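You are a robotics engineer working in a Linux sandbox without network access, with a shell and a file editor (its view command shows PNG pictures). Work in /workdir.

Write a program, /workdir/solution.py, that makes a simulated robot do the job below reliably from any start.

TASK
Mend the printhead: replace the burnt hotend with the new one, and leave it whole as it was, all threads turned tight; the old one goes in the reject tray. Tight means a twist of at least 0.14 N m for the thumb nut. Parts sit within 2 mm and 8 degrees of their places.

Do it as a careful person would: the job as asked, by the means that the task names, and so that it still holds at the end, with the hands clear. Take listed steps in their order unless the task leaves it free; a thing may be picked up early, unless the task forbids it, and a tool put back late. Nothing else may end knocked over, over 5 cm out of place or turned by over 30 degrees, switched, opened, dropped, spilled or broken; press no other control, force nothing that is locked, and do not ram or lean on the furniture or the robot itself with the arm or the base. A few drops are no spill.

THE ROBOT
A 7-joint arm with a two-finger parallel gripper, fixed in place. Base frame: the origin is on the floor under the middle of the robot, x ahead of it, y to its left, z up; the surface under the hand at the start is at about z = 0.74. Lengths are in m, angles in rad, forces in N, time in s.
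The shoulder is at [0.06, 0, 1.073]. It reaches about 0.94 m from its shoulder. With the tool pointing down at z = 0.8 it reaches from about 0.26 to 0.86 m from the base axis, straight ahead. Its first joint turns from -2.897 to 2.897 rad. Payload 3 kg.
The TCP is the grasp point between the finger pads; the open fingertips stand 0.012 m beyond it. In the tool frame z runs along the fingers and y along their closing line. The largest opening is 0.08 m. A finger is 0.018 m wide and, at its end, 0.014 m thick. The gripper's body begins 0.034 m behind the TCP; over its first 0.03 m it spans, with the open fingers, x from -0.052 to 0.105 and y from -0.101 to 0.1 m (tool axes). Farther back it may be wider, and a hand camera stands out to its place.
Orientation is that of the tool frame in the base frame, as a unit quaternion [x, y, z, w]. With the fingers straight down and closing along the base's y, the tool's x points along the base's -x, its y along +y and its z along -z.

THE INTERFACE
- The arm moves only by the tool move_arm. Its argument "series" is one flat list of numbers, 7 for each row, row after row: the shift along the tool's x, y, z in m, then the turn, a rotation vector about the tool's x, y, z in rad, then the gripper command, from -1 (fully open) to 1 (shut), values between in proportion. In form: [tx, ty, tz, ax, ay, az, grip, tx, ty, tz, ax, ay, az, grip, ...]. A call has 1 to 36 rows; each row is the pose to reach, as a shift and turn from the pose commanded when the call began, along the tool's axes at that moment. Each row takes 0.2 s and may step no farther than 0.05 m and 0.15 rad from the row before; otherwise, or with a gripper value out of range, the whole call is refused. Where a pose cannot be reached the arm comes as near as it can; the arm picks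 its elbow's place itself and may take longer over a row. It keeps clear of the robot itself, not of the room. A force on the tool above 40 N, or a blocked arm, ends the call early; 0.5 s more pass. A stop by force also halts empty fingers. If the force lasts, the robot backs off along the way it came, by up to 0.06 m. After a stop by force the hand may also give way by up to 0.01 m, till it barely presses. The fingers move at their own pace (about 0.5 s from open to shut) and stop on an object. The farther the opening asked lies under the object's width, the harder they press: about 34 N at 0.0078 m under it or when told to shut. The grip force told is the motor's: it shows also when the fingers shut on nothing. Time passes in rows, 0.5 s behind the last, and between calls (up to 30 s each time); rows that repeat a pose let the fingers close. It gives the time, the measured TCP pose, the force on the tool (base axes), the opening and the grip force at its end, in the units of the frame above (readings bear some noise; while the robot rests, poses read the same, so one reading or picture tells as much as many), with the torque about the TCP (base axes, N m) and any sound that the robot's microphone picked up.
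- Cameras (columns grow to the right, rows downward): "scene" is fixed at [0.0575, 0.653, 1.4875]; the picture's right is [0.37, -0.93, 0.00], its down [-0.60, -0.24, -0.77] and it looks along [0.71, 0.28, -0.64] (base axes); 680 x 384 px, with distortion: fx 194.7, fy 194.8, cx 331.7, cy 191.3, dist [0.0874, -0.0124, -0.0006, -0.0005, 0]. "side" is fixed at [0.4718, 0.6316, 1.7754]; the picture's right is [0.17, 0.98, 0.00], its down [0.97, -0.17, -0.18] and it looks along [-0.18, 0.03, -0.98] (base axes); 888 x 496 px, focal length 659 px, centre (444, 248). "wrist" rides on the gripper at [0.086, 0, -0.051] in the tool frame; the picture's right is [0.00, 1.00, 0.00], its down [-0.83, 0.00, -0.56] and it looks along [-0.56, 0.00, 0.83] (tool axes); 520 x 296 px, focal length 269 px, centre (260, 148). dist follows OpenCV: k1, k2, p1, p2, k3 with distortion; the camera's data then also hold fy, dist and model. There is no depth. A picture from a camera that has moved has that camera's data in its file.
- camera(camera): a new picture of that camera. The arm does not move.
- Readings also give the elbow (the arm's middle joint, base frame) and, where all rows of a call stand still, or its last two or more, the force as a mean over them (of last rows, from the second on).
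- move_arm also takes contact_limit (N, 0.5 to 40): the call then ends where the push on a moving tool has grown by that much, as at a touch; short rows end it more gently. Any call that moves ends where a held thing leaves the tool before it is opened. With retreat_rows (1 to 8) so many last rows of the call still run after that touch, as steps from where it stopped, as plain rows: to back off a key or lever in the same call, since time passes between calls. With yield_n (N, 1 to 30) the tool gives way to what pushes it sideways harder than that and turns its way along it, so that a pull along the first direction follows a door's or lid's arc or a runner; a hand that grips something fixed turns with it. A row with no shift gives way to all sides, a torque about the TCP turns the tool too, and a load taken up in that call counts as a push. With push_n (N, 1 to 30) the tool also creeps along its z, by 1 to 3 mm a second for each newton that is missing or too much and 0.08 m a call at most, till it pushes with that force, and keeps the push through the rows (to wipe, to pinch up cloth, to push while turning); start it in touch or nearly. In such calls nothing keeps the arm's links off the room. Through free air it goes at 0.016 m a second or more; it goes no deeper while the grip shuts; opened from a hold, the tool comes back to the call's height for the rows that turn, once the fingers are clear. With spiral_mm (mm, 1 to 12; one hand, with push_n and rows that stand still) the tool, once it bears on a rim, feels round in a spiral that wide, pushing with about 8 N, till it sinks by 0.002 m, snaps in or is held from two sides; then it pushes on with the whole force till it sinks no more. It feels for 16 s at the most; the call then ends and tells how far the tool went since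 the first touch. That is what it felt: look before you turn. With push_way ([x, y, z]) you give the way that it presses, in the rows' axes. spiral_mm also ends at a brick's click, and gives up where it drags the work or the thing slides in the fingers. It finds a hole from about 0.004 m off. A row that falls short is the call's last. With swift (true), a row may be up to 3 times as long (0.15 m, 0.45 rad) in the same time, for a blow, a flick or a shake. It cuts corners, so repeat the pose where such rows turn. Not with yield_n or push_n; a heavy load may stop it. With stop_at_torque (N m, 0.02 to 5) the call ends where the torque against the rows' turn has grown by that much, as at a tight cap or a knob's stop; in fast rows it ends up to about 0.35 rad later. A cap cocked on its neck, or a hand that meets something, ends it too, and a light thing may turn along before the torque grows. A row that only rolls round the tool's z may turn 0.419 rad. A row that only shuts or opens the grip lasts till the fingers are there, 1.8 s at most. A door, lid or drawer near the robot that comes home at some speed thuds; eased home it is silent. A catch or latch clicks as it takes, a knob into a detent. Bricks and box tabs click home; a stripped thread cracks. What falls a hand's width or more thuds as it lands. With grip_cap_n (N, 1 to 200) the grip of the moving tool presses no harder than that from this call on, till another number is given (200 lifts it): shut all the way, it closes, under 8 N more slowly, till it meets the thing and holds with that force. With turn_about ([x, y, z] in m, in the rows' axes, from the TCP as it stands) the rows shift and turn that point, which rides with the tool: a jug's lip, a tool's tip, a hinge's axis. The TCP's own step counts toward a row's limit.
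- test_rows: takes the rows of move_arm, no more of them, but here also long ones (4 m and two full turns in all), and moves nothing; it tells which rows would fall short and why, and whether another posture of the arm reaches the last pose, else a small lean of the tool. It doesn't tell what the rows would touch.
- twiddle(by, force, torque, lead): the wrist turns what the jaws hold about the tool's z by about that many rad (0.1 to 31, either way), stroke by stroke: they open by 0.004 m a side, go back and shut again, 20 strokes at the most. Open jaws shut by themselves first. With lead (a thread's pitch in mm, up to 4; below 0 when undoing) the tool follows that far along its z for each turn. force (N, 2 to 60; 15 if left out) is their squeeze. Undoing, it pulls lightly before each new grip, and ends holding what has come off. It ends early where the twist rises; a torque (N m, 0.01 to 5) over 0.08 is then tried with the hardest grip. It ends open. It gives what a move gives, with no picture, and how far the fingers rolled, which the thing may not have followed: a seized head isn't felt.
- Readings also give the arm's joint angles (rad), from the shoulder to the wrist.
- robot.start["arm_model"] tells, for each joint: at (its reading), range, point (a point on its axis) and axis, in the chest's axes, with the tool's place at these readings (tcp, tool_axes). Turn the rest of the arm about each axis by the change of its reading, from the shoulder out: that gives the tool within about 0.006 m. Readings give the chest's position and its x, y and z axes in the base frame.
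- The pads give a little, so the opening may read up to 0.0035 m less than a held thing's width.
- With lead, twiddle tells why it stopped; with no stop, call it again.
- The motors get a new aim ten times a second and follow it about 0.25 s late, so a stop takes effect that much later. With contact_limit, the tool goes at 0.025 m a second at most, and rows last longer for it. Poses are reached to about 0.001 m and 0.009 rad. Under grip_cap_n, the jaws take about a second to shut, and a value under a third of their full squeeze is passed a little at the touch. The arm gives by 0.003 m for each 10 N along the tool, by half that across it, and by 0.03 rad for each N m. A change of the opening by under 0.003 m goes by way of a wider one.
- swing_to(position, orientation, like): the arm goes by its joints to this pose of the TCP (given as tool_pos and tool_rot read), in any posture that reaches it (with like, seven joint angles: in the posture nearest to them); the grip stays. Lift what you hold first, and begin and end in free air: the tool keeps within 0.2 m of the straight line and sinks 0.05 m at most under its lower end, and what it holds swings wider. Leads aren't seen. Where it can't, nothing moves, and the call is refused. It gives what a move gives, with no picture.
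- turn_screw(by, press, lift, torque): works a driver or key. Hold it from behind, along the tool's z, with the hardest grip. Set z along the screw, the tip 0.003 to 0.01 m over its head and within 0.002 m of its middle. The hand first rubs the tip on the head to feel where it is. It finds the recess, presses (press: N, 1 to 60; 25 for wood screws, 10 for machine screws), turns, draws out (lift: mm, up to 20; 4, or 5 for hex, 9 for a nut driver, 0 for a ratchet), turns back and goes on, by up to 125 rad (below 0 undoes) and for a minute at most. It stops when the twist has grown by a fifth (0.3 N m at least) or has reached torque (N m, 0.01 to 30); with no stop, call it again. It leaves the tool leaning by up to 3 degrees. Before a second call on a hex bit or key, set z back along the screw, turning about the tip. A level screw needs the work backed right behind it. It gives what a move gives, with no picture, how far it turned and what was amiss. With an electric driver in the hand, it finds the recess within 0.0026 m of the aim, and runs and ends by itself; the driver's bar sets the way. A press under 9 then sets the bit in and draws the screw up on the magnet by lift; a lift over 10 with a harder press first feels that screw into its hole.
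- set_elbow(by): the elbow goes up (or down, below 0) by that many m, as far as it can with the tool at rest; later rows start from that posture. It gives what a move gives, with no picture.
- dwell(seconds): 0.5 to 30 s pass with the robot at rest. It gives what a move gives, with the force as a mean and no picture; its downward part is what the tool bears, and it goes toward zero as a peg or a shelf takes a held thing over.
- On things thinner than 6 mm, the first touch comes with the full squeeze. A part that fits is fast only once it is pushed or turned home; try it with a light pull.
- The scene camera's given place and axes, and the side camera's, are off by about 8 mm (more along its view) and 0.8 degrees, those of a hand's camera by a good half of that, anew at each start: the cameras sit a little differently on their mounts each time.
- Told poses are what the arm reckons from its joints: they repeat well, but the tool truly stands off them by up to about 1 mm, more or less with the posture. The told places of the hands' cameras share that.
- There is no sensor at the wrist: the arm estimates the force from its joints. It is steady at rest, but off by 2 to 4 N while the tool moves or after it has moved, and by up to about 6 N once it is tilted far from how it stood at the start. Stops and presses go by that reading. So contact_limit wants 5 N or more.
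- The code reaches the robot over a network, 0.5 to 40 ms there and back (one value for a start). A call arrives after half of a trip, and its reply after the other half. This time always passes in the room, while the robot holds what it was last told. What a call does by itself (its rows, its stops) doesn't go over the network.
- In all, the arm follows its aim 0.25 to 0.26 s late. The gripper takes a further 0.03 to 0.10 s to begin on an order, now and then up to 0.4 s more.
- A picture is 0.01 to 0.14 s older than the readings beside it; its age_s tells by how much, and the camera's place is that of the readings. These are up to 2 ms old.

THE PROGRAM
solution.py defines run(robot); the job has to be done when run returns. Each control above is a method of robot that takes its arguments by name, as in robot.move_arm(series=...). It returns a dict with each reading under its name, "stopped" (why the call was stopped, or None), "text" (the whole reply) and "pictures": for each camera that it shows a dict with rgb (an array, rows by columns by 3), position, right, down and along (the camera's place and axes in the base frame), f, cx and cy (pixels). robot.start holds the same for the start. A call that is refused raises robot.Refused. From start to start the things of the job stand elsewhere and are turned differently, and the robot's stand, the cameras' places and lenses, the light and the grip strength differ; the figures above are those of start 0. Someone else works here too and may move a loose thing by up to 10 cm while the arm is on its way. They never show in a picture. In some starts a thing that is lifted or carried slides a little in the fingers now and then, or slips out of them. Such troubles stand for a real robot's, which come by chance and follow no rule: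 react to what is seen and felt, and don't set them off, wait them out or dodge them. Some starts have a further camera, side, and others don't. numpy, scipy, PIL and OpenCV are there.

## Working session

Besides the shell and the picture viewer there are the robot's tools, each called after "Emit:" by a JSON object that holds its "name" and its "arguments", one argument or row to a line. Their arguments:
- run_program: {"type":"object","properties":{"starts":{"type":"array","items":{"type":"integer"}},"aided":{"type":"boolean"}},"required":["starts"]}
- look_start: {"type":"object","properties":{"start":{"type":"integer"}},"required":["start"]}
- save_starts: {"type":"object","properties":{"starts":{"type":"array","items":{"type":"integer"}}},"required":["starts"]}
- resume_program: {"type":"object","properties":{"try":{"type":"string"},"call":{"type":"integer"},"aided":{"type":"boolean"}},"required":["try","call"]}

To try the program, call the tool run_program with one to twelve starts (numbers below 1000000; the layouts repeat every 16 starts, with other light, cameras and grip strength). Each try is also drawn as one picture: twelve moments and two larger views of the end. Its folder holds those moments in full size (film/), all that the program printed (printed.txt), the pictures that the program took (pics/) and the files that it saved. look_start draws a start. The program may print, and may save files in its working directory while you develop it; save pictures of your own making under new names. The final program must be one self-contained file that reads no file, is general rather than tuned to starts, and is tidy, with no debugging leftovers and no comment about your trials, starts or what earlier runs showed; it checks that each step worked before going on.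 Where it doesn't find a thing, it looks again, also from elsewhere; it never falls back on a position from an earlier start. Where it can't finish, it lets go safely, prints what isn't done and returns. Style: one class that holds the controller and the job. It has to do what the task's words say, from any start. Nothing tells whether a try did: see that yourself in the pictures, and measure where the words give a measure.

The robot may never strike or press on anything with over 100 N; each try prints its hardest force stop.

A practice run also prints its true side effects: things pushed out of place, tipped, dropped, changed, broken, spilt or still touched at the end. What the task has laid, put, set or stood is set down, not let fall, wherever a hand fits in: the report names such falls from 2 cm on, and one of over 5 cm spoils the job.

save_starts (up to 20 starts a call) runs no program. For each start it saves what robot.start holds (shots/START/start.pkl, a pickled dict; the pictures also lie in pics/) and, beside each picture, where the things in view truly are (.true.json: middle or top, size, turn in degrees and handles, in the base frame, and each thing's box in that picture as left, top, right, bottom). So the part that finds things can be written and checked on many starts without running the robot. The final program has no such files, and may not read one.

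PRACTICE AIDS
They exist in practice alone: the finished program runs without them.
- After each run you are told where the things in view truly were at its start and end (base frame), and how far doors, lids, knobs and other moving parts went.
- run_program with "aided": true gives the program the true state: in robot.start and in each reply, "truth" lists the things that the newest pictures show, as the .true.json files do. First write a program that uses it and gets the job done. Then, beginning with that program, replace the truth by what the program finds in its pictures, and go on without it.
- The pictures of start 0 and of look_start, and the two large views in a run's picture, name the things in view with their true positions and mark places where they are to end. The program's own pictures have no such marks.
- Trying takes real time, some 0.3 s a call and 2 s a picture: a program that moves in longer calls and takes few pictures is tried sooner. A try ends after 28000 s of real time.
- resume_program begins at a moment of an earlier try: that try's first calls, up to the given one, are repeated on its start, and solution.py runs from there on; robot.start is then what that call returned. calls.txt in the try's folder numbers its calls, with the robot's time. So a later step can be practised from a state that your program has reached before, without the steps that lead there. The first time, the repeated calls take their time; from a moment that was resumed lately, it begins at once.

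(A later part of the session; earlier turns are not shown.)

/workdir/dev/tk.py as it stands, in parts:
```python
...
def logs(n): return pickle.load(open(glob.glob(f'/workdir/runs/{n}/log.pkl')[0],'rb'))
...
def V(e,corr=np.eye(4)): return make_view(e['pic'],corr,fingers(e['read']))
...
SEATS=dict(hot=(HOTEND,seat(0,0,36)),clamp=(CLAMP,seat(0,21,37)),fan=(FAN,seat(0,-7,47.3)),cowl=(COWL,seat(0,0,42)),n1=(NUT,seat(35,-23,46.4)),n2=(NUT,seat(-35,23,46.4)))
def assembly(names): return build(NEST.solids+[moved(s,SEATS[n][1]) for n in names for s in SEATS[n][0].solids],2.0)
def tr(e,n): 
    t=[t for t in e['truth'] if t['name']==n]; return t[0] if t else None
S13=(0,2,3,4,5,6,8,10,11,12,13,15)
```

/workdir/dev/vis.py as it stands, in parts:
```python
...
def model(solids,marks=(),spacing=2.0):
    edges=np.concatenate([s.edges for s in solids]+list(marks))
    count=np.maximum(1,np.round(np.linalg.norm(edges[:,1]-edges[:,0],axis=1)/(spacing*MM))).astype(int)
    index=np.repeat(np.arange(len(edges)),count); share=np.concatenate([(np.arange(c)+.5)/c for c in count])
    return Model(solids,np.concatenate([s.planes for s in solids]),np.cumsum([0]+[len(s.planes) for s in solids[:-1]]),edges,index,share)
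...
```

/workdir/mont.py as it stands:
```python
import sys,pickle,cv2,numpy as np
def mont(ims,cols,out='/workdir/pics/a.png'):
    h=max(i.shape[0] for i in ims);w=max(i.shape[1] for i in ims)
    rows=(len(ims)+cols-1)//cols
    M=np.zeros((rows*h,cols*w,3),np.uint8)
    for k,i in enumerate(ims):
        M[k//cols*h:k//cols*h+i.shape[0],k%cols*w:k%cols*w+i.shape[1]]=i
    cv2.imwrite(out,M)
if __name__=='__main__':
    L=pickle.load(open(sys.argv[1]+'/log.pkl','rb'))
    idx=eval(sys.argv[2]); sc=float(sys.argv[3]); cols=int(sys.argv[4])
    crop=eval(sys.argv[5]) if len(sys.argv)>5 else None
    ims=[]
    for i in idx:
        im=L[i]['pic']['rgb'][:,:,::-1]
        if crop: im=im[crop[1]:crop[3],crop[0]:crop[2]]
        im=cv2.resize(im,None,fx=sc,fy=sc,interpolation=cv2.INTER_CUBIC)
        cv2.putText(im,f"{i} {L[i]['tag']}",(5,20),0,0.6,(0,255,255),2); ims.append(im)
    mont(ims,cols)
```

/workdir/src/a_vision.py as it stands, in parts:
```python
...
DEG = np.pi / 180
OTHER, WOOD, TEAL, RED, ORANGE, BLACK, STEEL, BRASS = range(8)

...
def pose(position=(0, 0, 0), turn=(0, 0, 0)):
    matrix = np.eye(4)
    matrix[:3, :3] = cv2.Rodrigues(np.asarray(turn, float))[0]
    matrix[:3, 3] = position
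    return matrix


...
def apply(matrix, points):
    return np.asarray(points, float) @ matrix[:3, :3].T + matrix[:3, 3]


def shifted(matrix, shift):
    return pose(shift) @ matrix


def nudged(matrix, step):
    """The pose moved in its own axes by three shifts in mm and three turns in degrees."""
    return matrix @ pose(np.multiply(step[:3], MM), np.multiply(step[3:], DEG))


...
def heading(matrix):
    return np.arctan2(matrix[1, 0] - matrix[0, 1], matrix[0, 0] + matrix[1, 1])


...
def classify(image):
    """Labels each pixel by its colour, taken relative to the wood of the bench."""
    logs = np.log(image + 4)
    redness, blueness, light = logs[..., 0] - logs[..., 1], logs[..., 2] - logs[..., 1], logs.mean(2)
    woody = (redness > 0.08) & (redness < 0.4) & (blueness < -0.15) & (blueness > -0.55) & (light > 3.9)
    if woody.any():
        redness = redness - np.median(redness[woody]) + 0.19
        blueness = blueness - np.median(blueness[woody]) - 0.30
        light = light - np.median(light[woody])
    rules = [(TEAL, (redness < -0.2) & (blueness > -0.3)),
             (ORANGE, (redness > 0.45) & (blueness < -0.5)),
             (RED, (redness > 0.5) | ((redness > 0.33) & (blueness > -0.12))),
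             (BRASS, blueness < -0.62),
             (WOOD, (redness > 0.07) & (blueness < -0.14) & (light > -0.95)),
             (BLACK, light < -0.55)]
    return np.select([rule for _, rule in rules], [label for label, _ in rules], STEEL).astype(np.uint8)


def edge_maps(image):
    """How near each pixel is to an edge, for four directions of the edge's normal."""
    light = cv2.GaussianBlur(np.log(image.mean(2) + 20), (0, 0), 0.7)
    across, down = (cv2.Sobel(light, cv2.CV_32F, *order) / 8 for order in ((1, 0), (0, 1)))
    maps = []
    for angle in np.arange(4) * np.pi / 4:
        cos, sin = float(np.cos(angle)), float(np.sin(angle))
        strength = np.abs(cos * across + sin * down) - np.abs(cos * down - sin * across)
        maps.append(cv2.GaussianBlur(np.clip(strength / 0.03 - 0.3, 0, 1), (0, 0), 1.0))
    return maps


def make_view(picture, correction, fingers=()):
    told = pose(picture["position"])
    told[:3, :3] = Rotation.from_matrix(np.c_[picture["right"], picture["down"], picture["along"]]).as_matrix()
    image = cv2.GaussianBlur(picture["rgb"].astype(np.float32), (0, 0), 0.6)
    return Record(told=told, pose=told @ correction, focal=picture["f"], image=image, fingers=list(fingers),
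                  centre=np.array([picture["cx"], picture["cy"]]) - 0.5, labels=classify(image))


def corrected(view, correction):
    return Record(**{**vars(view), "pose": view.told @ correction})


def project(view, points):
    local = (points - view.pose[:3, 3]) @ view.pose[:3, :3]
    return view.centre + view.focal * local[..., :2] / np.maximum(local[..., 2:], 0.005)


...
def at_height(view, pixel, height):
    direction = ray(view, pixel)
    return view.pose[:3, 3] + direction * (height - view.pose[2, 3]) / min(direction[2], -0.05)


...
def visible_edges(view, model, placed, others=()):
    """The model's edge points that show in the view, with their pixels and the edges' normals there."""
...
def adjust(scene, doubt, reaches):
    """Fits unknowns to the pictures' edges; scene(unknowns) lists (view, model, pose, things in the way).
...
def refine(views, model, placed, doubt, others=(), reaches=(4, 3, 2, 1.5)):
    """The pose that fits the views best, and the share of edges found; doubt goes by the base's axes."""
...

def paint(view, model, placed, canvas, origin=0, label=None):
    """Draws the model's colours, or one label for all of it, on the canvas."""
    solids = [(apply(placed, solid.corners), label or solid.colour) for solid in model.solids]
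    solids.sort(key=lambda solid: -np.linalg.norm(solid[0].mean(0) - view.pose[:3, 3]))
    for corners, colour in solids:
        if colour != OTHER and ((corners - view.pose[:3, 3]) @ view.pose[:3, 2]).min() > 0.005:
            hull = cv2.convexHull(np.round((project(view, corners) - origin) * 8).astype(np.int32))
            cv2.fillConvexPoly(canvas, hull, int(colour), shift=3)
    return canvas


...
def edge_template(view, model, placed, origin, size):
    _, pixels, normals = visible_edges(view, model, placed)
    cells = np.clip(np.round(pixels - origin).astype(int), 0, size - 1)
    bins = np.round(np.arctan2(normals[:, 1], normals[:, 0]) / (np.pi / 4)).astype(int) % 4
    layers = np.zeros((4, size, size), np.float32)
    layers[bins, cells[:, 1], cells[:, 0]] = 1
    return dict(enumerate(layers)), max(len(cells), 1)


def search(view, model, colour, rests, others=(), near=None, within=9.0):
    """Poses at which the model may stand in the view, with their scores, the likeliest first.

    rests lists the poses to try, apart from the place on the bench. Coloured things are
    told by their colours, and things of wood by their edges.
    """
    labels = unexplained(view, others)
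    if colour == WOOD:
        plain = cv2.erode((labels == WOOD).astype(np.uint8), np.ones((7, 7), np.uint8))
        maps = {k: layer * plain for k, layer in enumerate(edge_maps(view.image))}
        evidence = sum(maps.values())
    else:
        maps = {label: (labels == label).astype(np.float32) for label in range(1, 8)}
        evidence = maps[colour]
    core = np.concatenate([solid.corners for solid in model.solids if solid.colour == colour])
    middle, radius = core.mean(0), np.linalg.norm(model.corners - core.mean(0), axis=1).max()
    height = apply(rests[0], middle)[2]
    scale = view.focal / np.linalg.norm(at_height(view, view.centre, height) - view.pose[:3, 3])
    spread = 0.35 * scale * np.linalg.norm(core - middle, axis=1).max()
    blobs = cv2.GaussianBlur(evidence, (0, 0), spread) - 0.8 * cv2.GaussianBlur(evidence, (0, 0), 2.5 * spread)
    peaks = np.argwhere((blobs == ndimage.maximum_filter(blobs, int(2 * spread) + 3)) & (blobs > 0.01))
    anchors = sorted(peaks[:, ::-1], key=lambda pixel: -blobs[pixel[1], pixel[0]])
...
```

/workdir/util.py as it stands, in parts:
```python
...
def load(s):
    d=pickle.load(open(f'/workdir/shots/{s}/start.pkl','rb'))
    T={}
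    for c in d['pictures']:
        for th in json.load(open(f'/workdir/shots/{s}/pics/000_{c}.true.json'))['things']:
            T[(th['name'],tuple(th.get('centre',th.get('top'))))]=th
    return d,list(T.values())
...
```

View /workdir/pics/a.png

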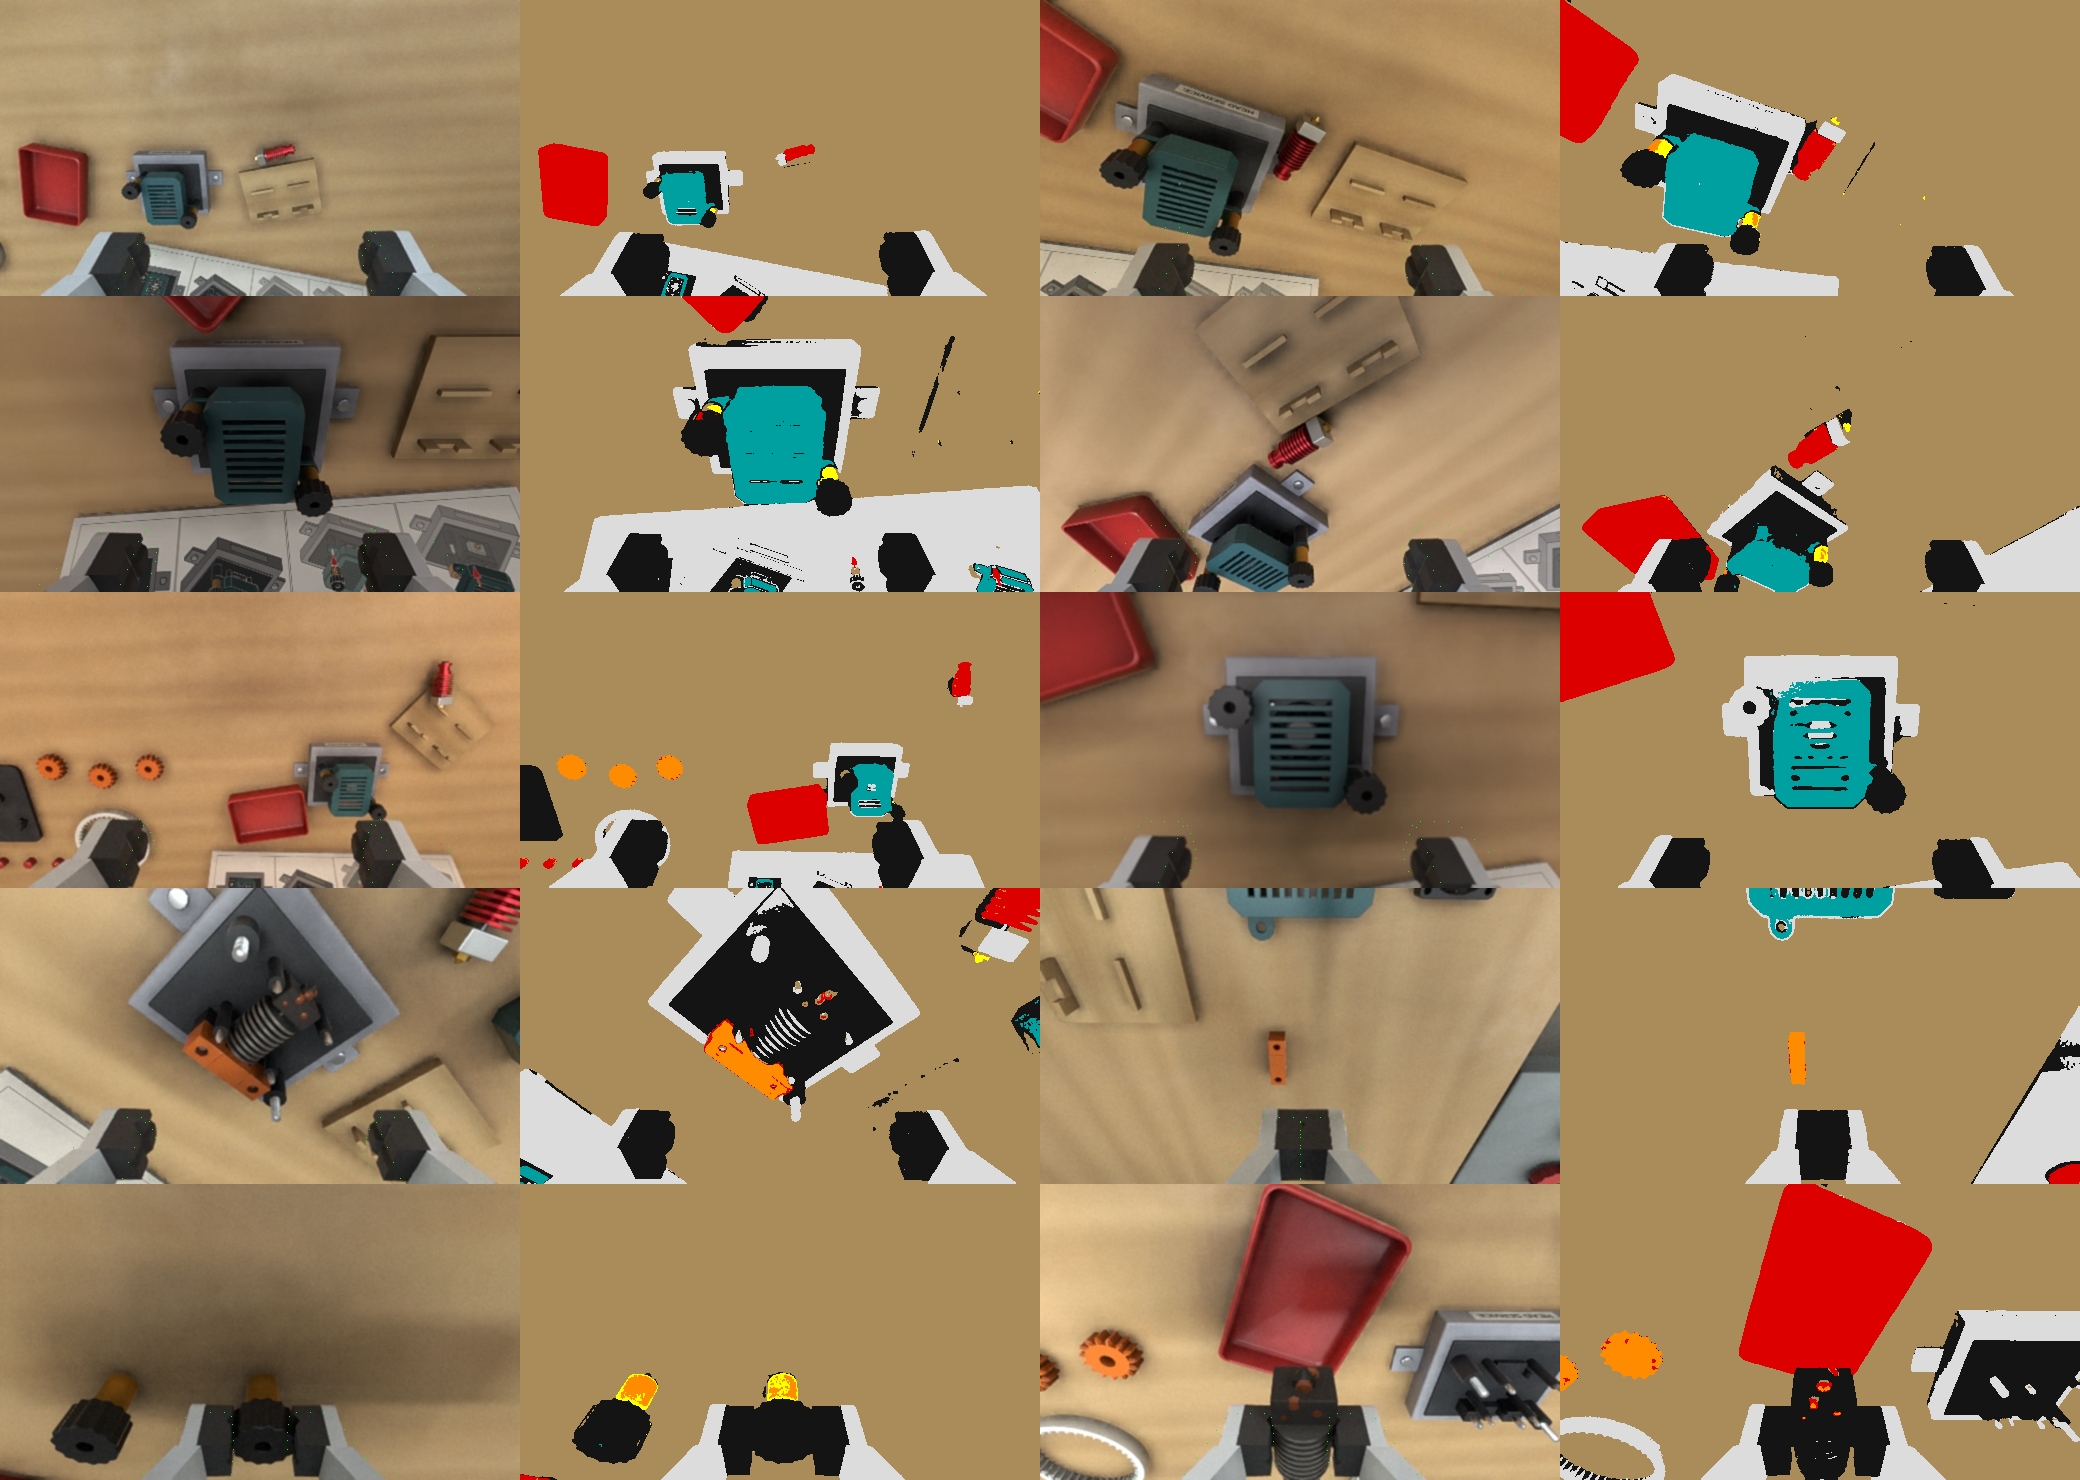

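```bash
cd /workdir && python3 - <<'E'
import re
s=open('src/a_vision.py').read()
s=s.replace("OTHER, WOOD, TEAL, RED, ORANGE, BLACK, STEEL, BRASS = range(8)","OTHER, WOOD, TEAL, RED, ORANGE, BLACK, STEEL = range(7)")
s=s.replace("""             (ORANGE, (redness > 0.45) & (blueness < -0.5)),
             (RED, (redness > 0.5) | ((redness > 0.33) & (blueness > -0.12))),
             (BRASS, blueness < -0.62),
""","""             (ORANGE, ((redness > 0.45) & (blueness < -0.5)) | (blueness < -0.65)),
             (RED, (redness > 0.5) | ((redness > 0.33) & (blueness > -0.12))),
""").replace("BRASS","ORANGE").replace("redness < -0.2)","redness < -0.17)")
s=s.replace("for label in range(1, 8)}\n","for label in range(WOOD, STEEL + 1)}\n        maps[BLACK] += 0.5 * maps[STEEL]\n")
open('src/a_vision.py','w').write(s)
E
cat > dev/t2.py <<'E'
from tk import *
ALL=assembly(SEATS)
def rests(z,step,span=360): return [pose((0,0,z),(0,0,a*DEG)) for a in np.arange(0,span,step)]
out={}
for s in S13:
    L=logs(f'013_start{s}'); c=tr(L[0],'slatted cowl'); t0=time.time()
    v=V(L[1]); R=search(v,ALL,TEAL,rests(0.74,10)); t1=time.time()
    F=[(refine([v],ALL,T,(6,6,4,.1,.1,5),reaches=(4,2,1.5)),sc) for sc,T in R[:4]]
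    print(s,[(round(sc,2),round(q,2),round((np.degrees(heading(T))-c['yaw']+180)%360-180),(1000*(T[:2,3]-c['centre'][:2])).round().tolist()) for (T,q),sc in F],round(t1-t0,1),round(time.time()-t1,1))
    H=max(F,key=lambda f:f[0][1]+f[1])[0][0]
    vs=[V(e) for e in L if e['tag'] in('cal','first')]
    # per view coarse
    t0=time.time()
    Ts=[]
    for v in vs:
        r=search(v,ALL,TEAL,[pose((0,0,0.74),(0,0,heading(H)))],near=H[:3,3],within=0.05)
        Ts.append(refine([v],ALL,r[0][1],(3,3,3,.3,.3,2),reaches=(3,2,1.5)))
    print('    ',[round(q,2) for T,q in Ts])
    # hand-eye from the single-view poses
    from scipy.optimize import least_squares
    pts=np.array(list(product((-.05,.05),(-.05,.05),(0,.07))))
    def un(x): return nudged(np.eye(4),x[:6]),nudged(H,[*x[6:9],0,0,x[9]])
    def res(x):
        C,Hd=un(x)
        return np.r_[np.concatenate([(project(corrected(v,C),apply(Hd,pts))-project(v,apply(T,pts))).ravel() for v,(T,q) in zip(vs,Ts)]),x/[4,4,4,.5,.5,.5,10,10,10,5]]
    C,H=un(least_squares(res,np.zeros(10),loss='soft_l1').x)
    def scene(x): return [(corrected(v,nudged(C,x[:6])),ALL,nudged(H,[*x[6:9],0,0,x[9]]),()) for v in vs]
    x,q=adjust(scene,(2,2,2,.3,.3,.3,2,2,2,1),(3,2,1.5))
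    C=nudged(C,x[:6]); H=nudged(H,[*x[6:9],0,0,x[9]])
    print('    q',round(q,2),'C',(C[:3,3]*1000).round(1),np.degrees(Rotation.from_matrix(C[:3,:3]).as_rotvec()).round(2),'H',(1000*(H[:3,3]-[*c['centre'][:2],.74])).round(1),round(np.degrees(heading(H))-c['yaw'],2),'x',x.round(1),round(time.time()-t0,1))
    out[s]=(C,H)
pickle.dump(out,open('cal.pkl','wb'))
E
cd dev && python3 t2.py
```

```text
0 [(0.68, 0.67, -178, [0.0, -2.0]), (0.63, 0.75, 179, [0.0, -2.0]), (0.58, 0.91, 0, [1.0, -1.0]), (0.55, 0.47, -167, [-1.0, -2.0])] 0.7 0.4
     [0.87, 0.85, 0.91, 0.87, 0.9, 0.86]
    q 0.86 C [ 2.8 -0.1  0.6] [-0.28 -0.2   0.45] H [-0.   0.5 -2.6] -0.1 x [ 0.2 -0.4  0.  -0.1 -0.1  0.2 -0.   0.  -0.1 -0.2] 1.3
2 [(0.66, 0.72, -178, [1.0, -4.0]), (0.61, 0.76, 179, [1.0, -4.0]), (0.56, 0.91, 0, [3.0, -3.0]), (0.54, 0.47, -166, [-0.0, -4.0])] 0.4 0.4
     [0.89, 0.83, 0.92, 0.42, 0.91, 0.55]
    q 0.88 C [4.8 0.3 0.4] [ 0.02 -0.08 -0.02] H [ 0.3  0.7 -5.8] 0.1 x [ 0.3  0.  -0.3  0.1 -0.1 -0.3  0.1  0.3 -1.   0.3] 1.2
3 [(0.71, 0.72, -179, [-4.0, -1.0]), (0.67, 0.76, 180, [-4.0, -1.0]), (0.61, 0.9, 0, [-3.0, -0.0]), (0.57, 0.45, -167, [-2.0, -1.0])] 0.4 0.3
     [0.87, 0.84, 0.9, 0.85, 0.89, 0.87]
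    q 0.86 C [1.  2.9 2.3] [-0.02 -0.51  0.25] H [-0.3  0.   1.2] -0.24 x [ 0.3 -0.2  0.1 -0.1 -0.1  0.  -0.   0.   0.  -0. ] 1.1
4 [(0.64, 0.68, -179, [-2.0, -4.0]), (0.62, 0.71, 179, [-2.0, -4.0]), (0.55, 0.91, 0, [-0.0, -2.0]), (0.53, 0.91, -1, [-0.0, -2.0])] 0.3 0.3
     [0.9, 0.89, 0.92, 0.89, 0.89, 0.88]
    q 0.88 C [-0.4 -2.4 -0.8] [-0.64  0.05 -0.38] H [-0.3 -0.8  0.6] -0.16 x [-0.1 -0.5 -0.2 -0.2  0.  -0.1  0.   0.   0.3  0.1] 1.2
5 [(0.73, 0.66, 180, [1.0, 1.0]), (0.66, 0.52, -174, [1.0, 2.0]), (0.63, 0.89, 0, [2.0, 1.0]), (0.59, 0.49, 173, [3.0, 1.0])] 0.3 0.3
     [0.86, 0.48, 0.89, 0.73, 0.87, 0.8]
    q 0.85 C [-0.9 -0.   0.6] [ 0.11 -0.25  0.03] H [-0.2 -0.1  4.5] -0.15 x [ 0.6 -0.   0.7 -0.1 -0.1  0.1  0.   0.1  0.2 -0.1] 1.2
6 [(0.67, 0.7, -180, [-1.0, -2.0]), (0.62, 0.53, -173, [-3.0, -0.0]), (0.6, 0.36, -3, [134.0, 172.0]), (0.59, 0.4, -11, [141.0, 172.0])] 0.9 0.3
     [0.78, 0.73, 0.76, 0.77, 0.76, 0.55, 0.57]
    q 0.61 C [ 2.7 -0.4 -0.3] [ 0.12 -0.24  0.37] H [-1.2 -0.1 -0.4] 179.8 x [ 0.5  0.9 -0.5  0.3 -0.1  0.2  0.  -0.3  0.4 -0.3] 1.3
8 [(0.56, 0.68, -179, [-0.0, 1.0]), (0.52, 0.74, 179, [0.0, 1.0]), (0.49, 0.42, -166, [-0.0, 1.0]), (0.46, 0.26, 87, [-6.0, 5.0])] 0.4 0.3
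     [0.63, 0.29, 0.3, 0.32, 0.28, 0.3, 0.38]
    q 0.31 C [-3.2  0.7 -4.9] [-0.01  0.91 -0.6 ] H [-3.  -1.8  1.9] 180.36 x [-0.6 -0.1 -1.1 -0.   0.2 -0.1 -0.   0.1 -0.1  0.1] 1.3
10 [(0.64, 0.81, -179, [1.0, 1.0]), (0.59, 0.69, 179, [1.0, -0.0]), (0.54, 0.67, 2, [0.0, 1.0]), (0.52, 0.45, -166, [0.0, -0.0])] 0.4 0.3
     [0.74, 0.53, 0.35, 0.39, 0.28, 0.29]
    q 0.41 C [ 0.5 -2.6 -1.3] [0.07 0.22 0.57] H [-2.5 -2.8 -3.8] 179.58 x [-0.9 -0.4 -1.1 -0.1  0.2  0.2 -0.3 -0.7 -0.7 -0.3] 1.2
11 [(0.67, 0.73, -178, [-0.0, -1.0]), (0.62, 0.79, 179, [-1.0, -1.0]), (0.57, 0.92, 0, [1.0, -1.0]), (0.54, 0.48, -166, [3.0, -0.0])] 0.4 0.3
     [0.9, 0.87, 0.91, 0.89, 0.9, 0.88]
    q 0.88 C [ 1.  -0.9 -0.8] [-0.33 -0.04 -0.01] H [-0.5 -0.1  1.8] 0.01 x [ 0.1 -0.2 -0.5 -0.2 -0.   0.  -0.   0.   0.7 -0. ] 1.2
12 [(0.71, 0.65, -179, [-1.0, -1.0]), (0.67, 0.66, 179, [-1.0, -1.0]), (0.6, 0.87, 0, [-1.0, 0.0]), (0.58, 0.4, -167, [-0.0, -1.0])] 0.7 0.4
     [0.83, 0.81, 0.78, 0.85, 0.79, 0.83, 0.79]
    q 0.8 C [ 0.3 -2.1  4.7] [ 0.07 -0.39 -0.14] H [-0.9 -1.  -2.8] -0.11 x [ 0.3 -0.2  0.5 -0.  -0.1 -0.1 -0.1  0.1 -0.3  0.1] 1.4
13 [(0.66, 0.74, -179, [0.0, -4.0]), (0.63, 0.77, 179, [1.0, -4.0]), (0.58, 0.89, 0, [2.0, -3.0]), (0.57, 0.43, -167, [-1.0, -5.0])] 0.4 0.4
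     [0.57, 0.87, 0.48, 0.89, 0.41, 0.89, 0.83]
    q 0.85 C [ 4.   1.3 -3.1] [-0.17 -0.12 -0.17] H [ 0.6 -0.  -1.7] -0.0 x [ 0.4 -0.5  0.2 -0.1 -0.2 -0.1 -0.1 -0.2 -1.5  0. ] 1.4
15 [(0.72, 0.71, -179, [1.0, -1.0]), (0.69, 0.71, 179, [1.0, -1.0]), (0.61, 0.92, 0, [1.0, 0.0]), (0.58, 0.93, 0, [1.0, 0.0])] 0.4 0.3
     [0.89, 0.91, 0.94, 0.87, 0.9, 0.57]
    q 0.88 C [1.  3.3 2.4] [ 0.53 -0.1  -0.17] H [0.4 0.4 0.9] 0.18 x [ 0.2  0.4  0.5  0.1 -0.  -0.1 -0.1  0.2  0.   0.1] 1.2
```

```bash
cd /workdir && python3 - <<'E'
s=open('src/a_vision.py').read()
s=s.replace("solids.sort(key=lambda solid: -np.linalg.norm(solid[0].mean(0) - view.pose[:3, 3]))","solids.sort(key=lambda solid: solid[0][:, 2].max())")
open('src/a_vision.py','w').write(s)
E
cd dev && python3 t2.py
```

```text
0 [(0.76, 0.67, -178, [0.0, -2.0]), (0.74, 0.91, 0, [1.0, -1.0]), (0.71, 0.75, 179, [0.0, -2.0]), (0.68, 0.91, 0, [1.0, -1.0])] 0.6 0.3
     [0.88, 0.86, 0.9, 0.87, 0.91, 0.86]
    q 0.86 C [ 2.8 -0.1  0.6] [-0.28 -0.2   0.45] H [-0.   0.5 -2.7] -0.1 x [ 0.2 -0.4  0.1 -0.1 -0.1  0.2 -0.   0.  -0.1 -0.2] 1.2
2 [(0.74, 0.72, -178, [1.0, -4.0]), (0.71, 0.91, 0, [3.0, -3.0]), (0.69, 0.76, 179, [1.0, -4.0]), (0.66, 0.92, 0, [3.0, -3.0])] 0.3 0.4
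     [0.89, 0.83, 0.91, 0.53, 0.91, 0.43]
    q 0.88 C [4.8 0.2 0.6] [ 0.02 -0.07 -0.02] H [ 0.3  0.7 -6. ] 0.11 x [ 0.1 -0.1 -0.4  0.  -0.1 -0.2  0.   0.  -0.9  0.2] 1.1
3 [(0.79, 0.72, -179, [-4.0, -1.0]), (0.77, 0.9, 0, [-3.0, -0.0]), (0.75, 0.76, 180, [-4.0, -1.0]), (0.73, 0.9, 0, [-3.0, -0.0])] 0.3 0.3
     [0.87, 0.84, 0.9, 0.85, 0.89, 0.87]
    q 0.86 C [1.  2.8 2.3] [-0.02 -0.51  0.25] H [-0.3  0.   1.2] -0.24 x [ 0.3 -0.2  0.1 -0.1 -0.1  0.  -0.   0.   0.  -0. ] 1.2
4 [(0.72, 0.68, -179, [-2.0, -4.0]), (0.71, 0.91, 0, [-0.0, -2.0]), (0.71, 0.78, 179, [-2.0, -3.0]), (0.69, 0.91, -1, [-0.0, -2.0])] 0.3 0.3
     [0.9, 0.89, 0.92, 0.89, 0.89, 0.88]
    q 0.88 C [-0.4 -2.4 -0.8] [-0.64  0.05 -0.38] H [-0.3 -0.8  0.6] -0.16 x [-0.1 -0.5 -0.2 -0.2  0.  -0.1  0.   0.   0.3  0.1] 1.2
5 [(0.82, 0.66, 180, [1.0, 1.0]), (0.79, 0.89, 0, [2.0, 1.0]), (0.73, 0.52, -174, [1.0, 2.0]), (0.7, 0.48, 7, [3.0, 1.0])] 0.3 0.3
     [0.86, 0.48, 0.89, 0.73, 0.87, 0.8]
    q 0.85 C [-0.9 -0.   0.6] [ 0.11 -0.25  0.03] H [-0.2 -0.1  4.4] -0.15 x [ 0.7 -0.   0.7 -0.1 -0.1  0.1  0.   0.1  0.2 -0.1] 1.2
6 [(0.75, 0.7, -180, [-1.0, -2.0]), (0.72, 0.92, 0, [-0.0, -1.0]), (0.7, 0.53, -173, [-3.0, -0.0]), (0.66, 0.52, 8, [-1.0, -1.0])] 0.9 0.3
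     [0.9, 0.86, 0.88, 0.92, 0.89, 0.91, 0.86]
    q 0.88 C [ 3.4  0.9 -0.9] [ 0.2  -0.35 -0.01] H [-0.2  0.2  0.2] 0.23 x [ 0.3  0.  -0.   0.  -0.1 -0.   0.  -0.1  0.1  0. ] 1.4
8 [(0.64, 0.68, -179, [-0.0, 1.0]), (0.61, 0.55, 1, [-2.0, 1.0]), (0.6, 0.73, 179, [0.0, 1.0]), (0.57, 0.42, -166, [-0.0, 1.0])] 0.3 0.3
     [0.63, 0.29, 0.3, 0.34, 0.41, 0.3, 0.35]
    q 0.33 C [-3.8  0.6 -7.5] [-0.31  1.11 -0.25] H [-2.6 -1.6  3.8] 179.99 x [-1.  -0.3 -2.2 -0.2  0.4  0.2 -0.2 -0.1  0.8 -0.1] 1.4
10 [(0.72, 0.81, -179, [1.0, 1.0]), (0.69, 0.9, 0, [3.0, 2.0]), (0.68, 0.69, 179, [1.0, -0.0]), (0.64, 0.91, 0, [3.0, 2.0])] 0.3 0.3
     [0.86, 0.36, 0.37, 0.39, 0.87, 0.4]
    q 0.46 C [ 0.8 -2.2 -1.4] [-0.07  0.17  1.17] H [ 0.2  0.3 -3.4] -0.85 x [-0.7 -0.4 -0.8 -0.   0.3  0.5 -0.2 -0.1 -0.6 -0.4] 1.2
11 [(0.75, 0.73, -178, [-0.0, -1.0]), (0.73, 0.92, 0, [1.0, -1.0]), (0.7, 0.79, 179, [-1.0, -1.0]), (0.67, 0.92, 0, [1.0, -1.0])] 0.3 0.3
     [0.9, 0.87, 0.91, 0.89, 0.89, 0.88]
    q 0.87 C [ 1.  -0.9 -0.8] [-0.33 -0.04 -0.01] H [-0.5 -0.1  1.8] 0.01 x [ 0.1 -0.2 -0.5 -0.2 -0.   0.  -0.   0.   0.7 -0. ] 1.2
12 [(0.79, 0.65, -179, [-1.0, -1.0]), (0.77, 0.87, 0, [-1.0, 0.0]), (0.76, 0.66, 179, [-1.0, -1.0]), (0.73, 0.87, 0, [-1.0, 0.0])] 0.6 0.3
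     [0.83, 0.81, 0.78, 0.85, 0.78, 0.83, 0.82]
    q 0.8 C [ 0.2 -2.1  4.7] [ 0.07 -0.39 -0.14] H [-0.9 -1.  -2.8] -0.11 x [ 0.3 -0.3  0.4 -0.  -0.1 -0.1 -0.   0.1 -0.4  0.1] 1.4
13 [(0.75, 0.74, -179, [0.0, -4.0]), (0.73, 0.89, 0, [2.0, -3.0]), (0.71, 0.77, 179, [1.0, -4.0]), (0.69, 0.88, 0, [2.0, -3.0])] 0.3 0.3
     [0.87, 0.87, 0.48, 0.77, 0.47, 0.89, 0.83]
    q 0.84 C [ 4.   1.3 -3.1] [-0.17 -0.13 -0.13] H [ 0.6 -0.  -1.7] -0.04 x [-0.2  0.   0.2  0.1  0.1 -0.3 -0.2 -0.2 -1.5  0.3] 1.4
15 [(0.8, 0.71, -179, [1.0, -1.0]), (0.77, 0.92, 0, [1.0, 0.0]), (0.77, 0.71, 179, [1.0, -1.0]), (0.75, 0.93, 0, [1.0, 0.0])] 0.4 0.3
     [0.89, 0.91, 0.94, 0.87, 0.9, 0.57]
    q 0.88 C [1.  3.3 2.4] [ 0.53 -0.1  -0.17] H [0.4 0.4 0.9] 0.18 x [ 0.2  0.4  0.5  0.1 -0.  -0.1 -0.1  0.2  0.   0.1] 1.2
```

```bash
cd /workdir && python3 - <<'E'
s=open('src/a_vision.py').read()
s=s.replace('''    light = cv2.GaussianBlur(np.log(image.mean(2) + 20), (0, 0), 0.7)
''','''    light = cv2.GaussianBlur(np.log(image + 20), (0, 0), 0.7)
''').replace('''        strength = np.abs(cos * across + sin * down) - np.abs(cos * down - sin * across)
        maps.append(cv2.GaussianBlur(np.clip(strength / 0.03 - 0.3, 0, 1), (0, 0), 1.0))
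    return maps
''','''        strength = np.abs(cos * across + sin * down).mean(2) - np.abs(cos * down - sin * across).mean(2)
        maps.append(cv2.GaussianBlur(np.clip(strength / 0.03 - 0.3, 0, 1), (0, 0), 1.0))
    return np.array(maps)


def direction_bins(normals):
    return np.round(np.arctan2(normals[:, 1], normals[:, 0]) / (np.pi / 4)).astype(int) % 4
''').replace("labels=classify(image))","labels=classify(image),\n                  edges=edge_maps(image))")
s=s.replace('''    bins = np.round(np.arctan2(normals[:, 1], normals[:, 0]) / (np.pi / 4)).astype(int) % 4
''','').replace("layers[bins, cells","layers[direction_bins(normals), cells").replace("enumerate(edge_maps(view.image))","enumerate(view.edges)")
s=s.replace('''def paint(view''','''def slid(view, model, placed, others, play):
    """The pose moved across the view, by up to play pixels, to where most of its edges are met."""
    _, pixels, normals = visible_edges(view, model, placed, [*others, *view.fingers])
    shifts = np.array(list(product(range(-play, play + 1), repeat=2)))
    cells = np.round(pixels).astype(int)[:, None] + shifts + play
    edges = np.pad(view.edges, ((0, 0), (play, play), (play, play)))
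    met = edges[direction_bins(normals)[:, None], cells[..., 1], cells[..., 0]].sum(0)
    best = shifts[np.argmax(met - 0.02 * np.linalg.norm(shifts, axis=1))]
    middle = apply(placed, model.corners.mean(0))
    return shifted(placed, at_height(view, project(view, middle) + best, middle[2]) - middle)


def best_fit(view, model, starts, doubt, others=(), play=6):
    """Refines each of several starting poses in one view, and returns the best with its support."""
    fits = [refine([view], model, slid(view, model, start, others, play), doubt, others) for start in starts]
    return max(fits, key=lambda fit: fit[1])


def paint(view''')
open('src/a_vision.py','w').write(s)
s=open('dev/t2.py').read()
s=s.replace("F=[(refine([v],ALL,T,(6,6,4,.1,.1,5),reaches=(4,2,1.5)),sc) for sc,T in R[:4]]","F=[(best_fit(v,ALL,[T],(6,6,4,.1,.1,5)),sc) for sc,T in R[:4]]")
s=s.replace("""        r=search(v,ALL,TEAL,[pose((0,0,0.74),(0,0,heading(H)))],near=H[:3,3],within=0.05)
        Ts.append(refine([v],ALL,r[0][1],(3,3,3,.3,.3,2),reaches=(3,2,1.5)))""","""        Ts.append(best_fit(v,ALL,[shifted(H,(0,0,dz)) for dz in(-.008,0,.008)],(3,3,4,.5,.5,2),play=24))""")
open('dev/t2.py','w').write(s)
E
cd dev && python3 t2.py
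```

```text
0 [(0.76, 0.8, -179, [0.0, -1.0]), (0.74, 0.91, 0, [1.0, -1.0]), (0.71, 0.8, -180, [0.0, -1.0]), (0.68, 0.92, 0, [1.0, -1.0])] 0.7 0.6
     [0.88, 0.85, 0.91, 0.87, 0.91, 0.87]
    q 0.86 C [ 2.8 -0.1  0.6] [-0.28 -0.2   0.45] H [ 0.   0.5 -2.7] -0.1 x [ 0.2 -0.4  0.1 -0.1 -0.1  0.2  0.   0.  -0.1 -0.2] 3.3
2 [(0.74, 0.81, -180, [2.0, -3.0]), (0.71, 0.92, 0, [3.0, -3.0]), (0.69, 0.8, 180, [2.0, -3.0]), (0.66, 0.92, 0, [3.0, -3.0])] 0.4 0.6
     [0.89, 0.88, 0.91, 0.84, 0.91, 0.9]
    q 0.88 C [4.8 0.1 0.7] [ 0.03 -0.07 -0.07] H [ 0.3  0.7 -6.2] 0.16 x [ 0.1 -0.3  0.3 -0.  -0.   0.   0.   0.  -0.3 -0. ] 3.2
3 [(0.79, 0.76, -179, [-4.0, -1.0]), (0.77, 0.9, 0, [-3.0, -0.0]), (0.75, 0.78, -180, [-3.0, -1.0]), (0.73, 0.9, 0, [-3.0, -0.0])] 0.4 0.6
     [0.88, 0.84, 0.91, 0.85, 0.89, 0.87]
    q 0.86 C [1.  2.9 2.2] [-0.02 -0.51  0.24] H [-0.3  0.   1.3] -0.23 x [ 0.3 -0.2 -0.  -0.1 -0.1  0.1  0.   0.  -0.  -0.1] 3.4
4 [(0.72, 0.75, -179, [-2.0, -3.0]), (0.71, 0.92, 0, [-0.0, -2.0]), (0.71, 0.79, 180, [-1.0, -2.0]), (0.69, 0.92, 0, [-0.0, -2.0])] 0.4 0.5
     [0.91, 0.89, 0.93, 0.89, 0.9, 0.88]
    q 0.88 C [-0.4 -2.3 -0.8] [-0.64  0.05 -0.38] H [-0.3 -0.8  0.7] -0.16 x [-0.1 -0.4 -0.1 -0.2  0.  -0.1  0.  -0.   0.2  0.1] 3.5
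5 [(0.82, 0.78, 180, [1.0, 2.0]), (0.79, 0.89, 0, [2.0, 1.0]), (0.73, 0.45, -171, [3.0, 0.0]), (0.7, 0.54, 5, [2.0, 1.0])] 0.4 0.5
     [0.86, 0.85, 0.89, 0.82, 0.88, 0.85]
    q 0.84 C [-0.9 -0.1  0.8] [ 0.11 -0.26  0.05] H [-0.2 -0.1  4.3] -0.17 x [ 0.2 -0.3  0.1 -0.1 -0.1 -0.   0.   0.  -0.1  0. ] 2.8
6 [(0.75, 0.81, -180, [-1.0, -0.0]), (0.72, 0.92, 0, [0.0, -1.0]), (0.7, 0.51, -172, [-1.0, -0.0]), (0.66, 0.58, 5, [-1.0, -1.0])] 0.9 0.4
     [0.9, 0.87, 0.89, 0.91, 0.9, 0.92, 0.87]
    q 0.88 C [ 3.4  0.9 -0.9] [ 0.2  -0.35 -0.02] H [-0.2  0.2  0.2] 0.23 x [ 0.2  0.1 -0.2  0.  -0.1  0.   0.  -0.   0.2 -0. ] 3.4
8 [(0.64, 0.74, -180, [1.0, 1.0]), (0.61, 0.85, 0, [2.0, 1.0]), (0.6, 0.74, 180, [1.0, 1.0]), (0.57, 0.39, -166, [-11.0, -4.0])] 0.4 0.5
     [0.82, 0.73, 0.81, 0.83, 0.82, 0.84, 0.8]
    q 0.79 C [ -1.8   0.4 -12.2] [-0.38  0.31 -0.26] H [0.1 0.2 0.9] 0.2 x [-0.  -0.5 -0.  -0.2  0.  -0.1 -0.  -0.   0.1  0.2] 3.1
10 [(0.72, 0.8, -180, [2.0, 1.0]), (0.69, 0.9, 0, [3.0, 2.0]), (0.68, 0.8, 180, [2.0, 1.0]), (0.64, 0.91, 0, [3.0, 2.0])] 0.3 0.4
     [0.88, 0.89, 0.92, 0.89, 0.91, 0.87]
    q 0.89 C [-0.6 -2.7 -2. ] [0.29 0.23 0.1 ] H [ 0.2  0.2 -9.9] 0.02 x [-0.2 -0.2 -0.3 -0.1  0.   0.1  0.  -0.   0.4 -0.1] 3.0
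11 [(0.75, 0.79, -179, [-0.0, -1.0]), (0.73, 0.92, 0, [1.0, -1.0]), (0.7, 0.81, 180, [-0.0, -1.0]), (0.67, 0.92, 0, [1.0, -1.0])] 0.3 0.5
     [0.9, 0.87, 0.91, 0.89, 0.9, 0.89]
    q 0.87 C [ 1.  -0.9 -0.7] [-0.33 -0.04 -0.01] H [-0.5 -0.1  1.8] 0.01 x [ 0.1 -0.2 -0.5 -0.2 -0.   0.  -0.   0.   0.7 -0. ] 2.8
12 [(0.79, 0.76, -180, [-2.0, -0.0]), (0.77, 0.87, 0, [-1.0, 0.0]), (0.76, 0.77, 180, [-2.0, -0.0]), (0.73, 0.87, 0, [-1.0, 0.0])] 0.6 0.4
     [0.84, 0.81, 0.79, 0.85, 0.79, 0.83, 0.81]
    q 0.8 C [ 0.2 -2.1  4.7] [ 0.07 -0.39 -0.15] H [-0.9 -1.  -2.8] -0.1 x [ 0.2 -0.3  0.4 -0.  -0.1 -0.1 -0.   0.  -0.4  0.1] 3.5
13 [(0.75, 0.79, -180, [2.0, -4.0]), (0.73, 0.9, 0, [2.0, -3.0]), (0.71, 0.78, 180, [2.0, -4.0]), (0.69, 0.9, 0, [2.0, -3.0])] 0.4 0.5
     [0.88, 0.88, 0.82, 0.89, 0.87, 0.89, 0.88]
    q 0.84 C [ 4.   1.3 -3.1] [-0.17 -0.13 -0.17] H [ 0.6 -0.  -1.7] 0.0 x [ 0.  -0.3  0.1 -0.1 -0.   0.   0.   0.1 -0.1 -0. ] 3.3
15 [(0.8, 0.81, -180, [-0.0, -0.0]), (0.77, 0.92, 0, [1.0, 0.0]), (0.77, 0.81, 180, [-0.0, -0.0]), (0.75, 0.93, 0, [1.0, 0.0])] 0.4 0.5
     [0.89, 0.91, 0.94, 0.9, 0.9, 0.88]
    q 0.88 C [1.1 3.4 2.3] [ 0.53 -0.11 -0.19] H [0.4 0.5 1.1] 0.19 x [-0.  -0.1  0.1 -0.   0.  -0.  -0.   0.  -0.   0. ] 3.1
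```

```bash
cd /workdir/dev && cat > t3.py <<'E'
from tk import *
ALL=assembly(SEATS); cal=pickle.load(open('cal.pkl','rb')); out={}
for s in S13:
    L=logs(f'013_start{s}'); C,H=cal[s]; c=tr(L[0],'slatted cowl')
    vs=[V(e) for e in L if e['tag'] in('cal','first','map')]
    dz=0.74-H[2,3]; H=shifted(H,(0,0,dz)); 
    loc=vs[0].told[:3,:3].T@[0,0,dz]; C=shifted(C,loc)
    res=[]
    for fs in (1e-6,0.02):
        def scene(x): return [(Record(**{**vars(corrected(v,nudged(C,x[:6]))),'focal':v.focal*(1+x[9])}),ALL,nudged(H,[*x[6:8],0,0,0,x[8]]),()) for v in vs]
        x,q=adjust(scene,(3,3,3,.5,.5,.5,2,2,1,fs),(4,3,2,1.5,1.5))
        C2=nudged(C,x[:6]); H2=nudged(H,[*x[6:8],0,0,0,x[8]])
        print(s,'q',round(q,3),'C',(C2[:3,3]*1000).round(1),np.degrees(Rotation.from_matrix(C2[:3,:3]).as_rotvec()).round(2),'H',(1000*(H2[:3,3]-[*c['centre'][:2],.74])).round(1),round(np.degrees(heading(H2))-c['yaw'],2),'f',x[9].round(4))
        if fs<1e-3: out[s]=(C2,H2)
    print('     per view',[ (1000*(refine([corrected(v,out[s][0])],ALL,out[s][1],(2,2,.01,.01,.01,1),reaches=(2,1.5))[0]-out[s][1])[:2,3]).round(1).tolist() for v in vs[4:]])
pickle.dump(out,open('cal2.pkl','wb'))
E
python3 t3.py
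```

```text
0 q 0.875 C [ 2.7  1.7 -1.6] [-0.17 -0.17  0.41] H [0.  0.5 0. ] -0.06 f -0.0
0 q 0.875 C [ 2.7  1.7 -1.6] [-0.17 -0.17  0.41] H [0.  0.5 0. ] -0.06 f -0.0003
     per view [[0.0, 0.1], [0.0, -0.0], [0.0, -0.0], [-0.1, 0.0], [0.0, 0.1]]
2 q 0.885 C [ 5.1  3.5 -4.5] [-0.   -0.16 -0.01] H [0.4 0.7 0. ] 0.07 f -0.0
2 q 0.884 C [ 5.1  3.5 -4. ] [ 0.01 -0.16 -0.01] H [0.4 0.7 0. ] 0.07 f -0.0027
     per view [[0.0, 0.3], [-0.1, -0.1], [0.0, -0.0], [-0.0, -0.0], [0.1, -0.0]]
3 q 0.863 C [0.7 2.3 3.3] [ 0.02 -0.4   0.07] H [-0.3  0.  -0. ] -0.03 f -0.0
3 q 0.861 C [0.7 2.3 3.5] [ 0.02 -0.4   0.07] H [-0.3  0.  -0. ] -0.02 f -0.0009
     per view [[-0.0, -0.1], [0.0, -0.1], [0.1, 0.1], [-0.2, 0.1], [0.1, 0.0]]
4 q 0.889 C [-0.2 -2.5 -0.2] [-0.56 -0.02 -0.46] H [-0.3 -0.8  0. ] -0.08 f 0.0
4 q 0.888 C [-0.2 -2.6 -0.6] [-0.58 -0.02 -0.46] H [-0.3 -0.8  0. ] -0.08 f 0.0023
     per view [[-0.0, 0.1], [0.0, -0.0], [-0.1, 0.0], [-0.0, 0.0]]
5 q 0.853 C [-1.2 -2.5  4.3] [ 0.12 -0.17 -0.1 ] H [-0.3 -0.1 -0. ] -0.0 f -0.0
5 q 0.85 C [-1.2 -2.4  4.7] [ 0.14 -0.16 -0.1 ] H [-0.3 -0.1 -0. ] 0.0 f -0.0022
     per view [[-0.0, -0.1], [-0.0, 0.0], [-0.1, 0.2], [0.1, 0.1], [-0.0, -0.1]]
6 q 0.879 C [ 3.7 -0.1 -0.9] [-0.13 -0.44 -0.12] H [-0.2  0.2 -0. ] 0.32 f -0.0
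6 q 0.882 C [3.7 0.  0.4] [-0.09 -0.45 -0.14] H [-0.2  0.2 -0. ] 0.34 f -0.0066
     per view [[-0.1, -0.2], [0.0, -0.1], [0.1, 0.3], [-0.1, 0.1], [0.1, 0.0], [-0.1, -0.1]]
8 q 0.797 C [ -1.6   0.3 -11.3] [-0.26  0.25  0.03] H [0.1 0.2 0. ] -0.11 f 0.0
8 q 0.798 C [ -1.6   0.3 -11.4] [-0.26  0.25  0.03] H [0.1 0.2 0. ] -0.11 f 0.0001
     per view [[-0.3, -0.1], [0.1, 0.1], [-0.0, -0.0], [-0.0, 0.2], [0.3, -0.0], [-0.0, -0.1]]
10 q 0.887 C [ -0.4   3.  -10.2] [0.32 0.18 0.11] H [0.2 0.3 0. ] -0.01 f -0.0
10 q 0.887 C [-0.4  3.  -9.9] [0.34 0.18 0.11] H [0.2 0.3 0. ] -0.01 f -0.0016
     per view [[0.0, -0.2], [0.0, 0.1], [-0.1, 0.0], [0.0, 0.1], [-0.1, -0.0]]
11 q 0.882 C [ 1.1 -1.9  0.8] [-0.32 -0.07  0.05] H [-0.5 -0.1  0. ] -0.04 f 0.0
11 q 0.882 C [ 1.1 -1.9  0.7] [-0.32 -0.07  0.05] H [-0.5 -0.1  0. ] -0.04 f 0.0001
     per view [[0.1, 0.2], [-0.0, 0.1], [-0.2, -0.3], [0.0, -0.0], [-0.0, 0.0]]
12 q 0.77 C [-0.1 -0.6  2.4] [ 0.04 -0.27 -0.15] H [-0.9 -1.   0. ] -0.06 f -0.0
12 q 0.77 C [-0.1 -0.6  2.8] [ 0.06 -0.27 -0.15] H [-0.9 -1.   0. ] -0.06 f -0.0023
     per view [[0.7, 0.6], [-0.3, 0.0], [-0.0, 0.0], [-0.0, -0.1], [-0.0, 0.1], [0.0, -0.0]]
13 q 0.835 C [ 4.   2.4 -4.5] [-0.1  -0.13 -0.11] H [ 0.6 -0.   0. ] -0.06 f 0.0
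13 q 0.836 C [ 4.   2.4 -4.7] [-0.1  -0.13 -0.11] H [ 0.6 -0.   0. ] -0.06 f 0.0009
     per view [[0.4, 0.4], [0.1, -0.1], [0.1, -0.1], [-0.2, 0.0], [-0.1, 0.0], [0.0, 0.1]]
15 q 0.884 C [1.6 2.6 3.2] [ 0.45 -0.27  0.04] H [0.4 0.5 0. ] -0.06 f 0.0
15 q 0.884 C [1.6 2.5 3.1] [ 0.45 -0.28  0.04] H [0.4 0.5 0. ] -0.06 f 0.0003
     per view [[0.0, 0.0], [0.1, -0.2], [-0.2, 0.3], [-0.1, -0.5], [0.0, 0.2]]
```

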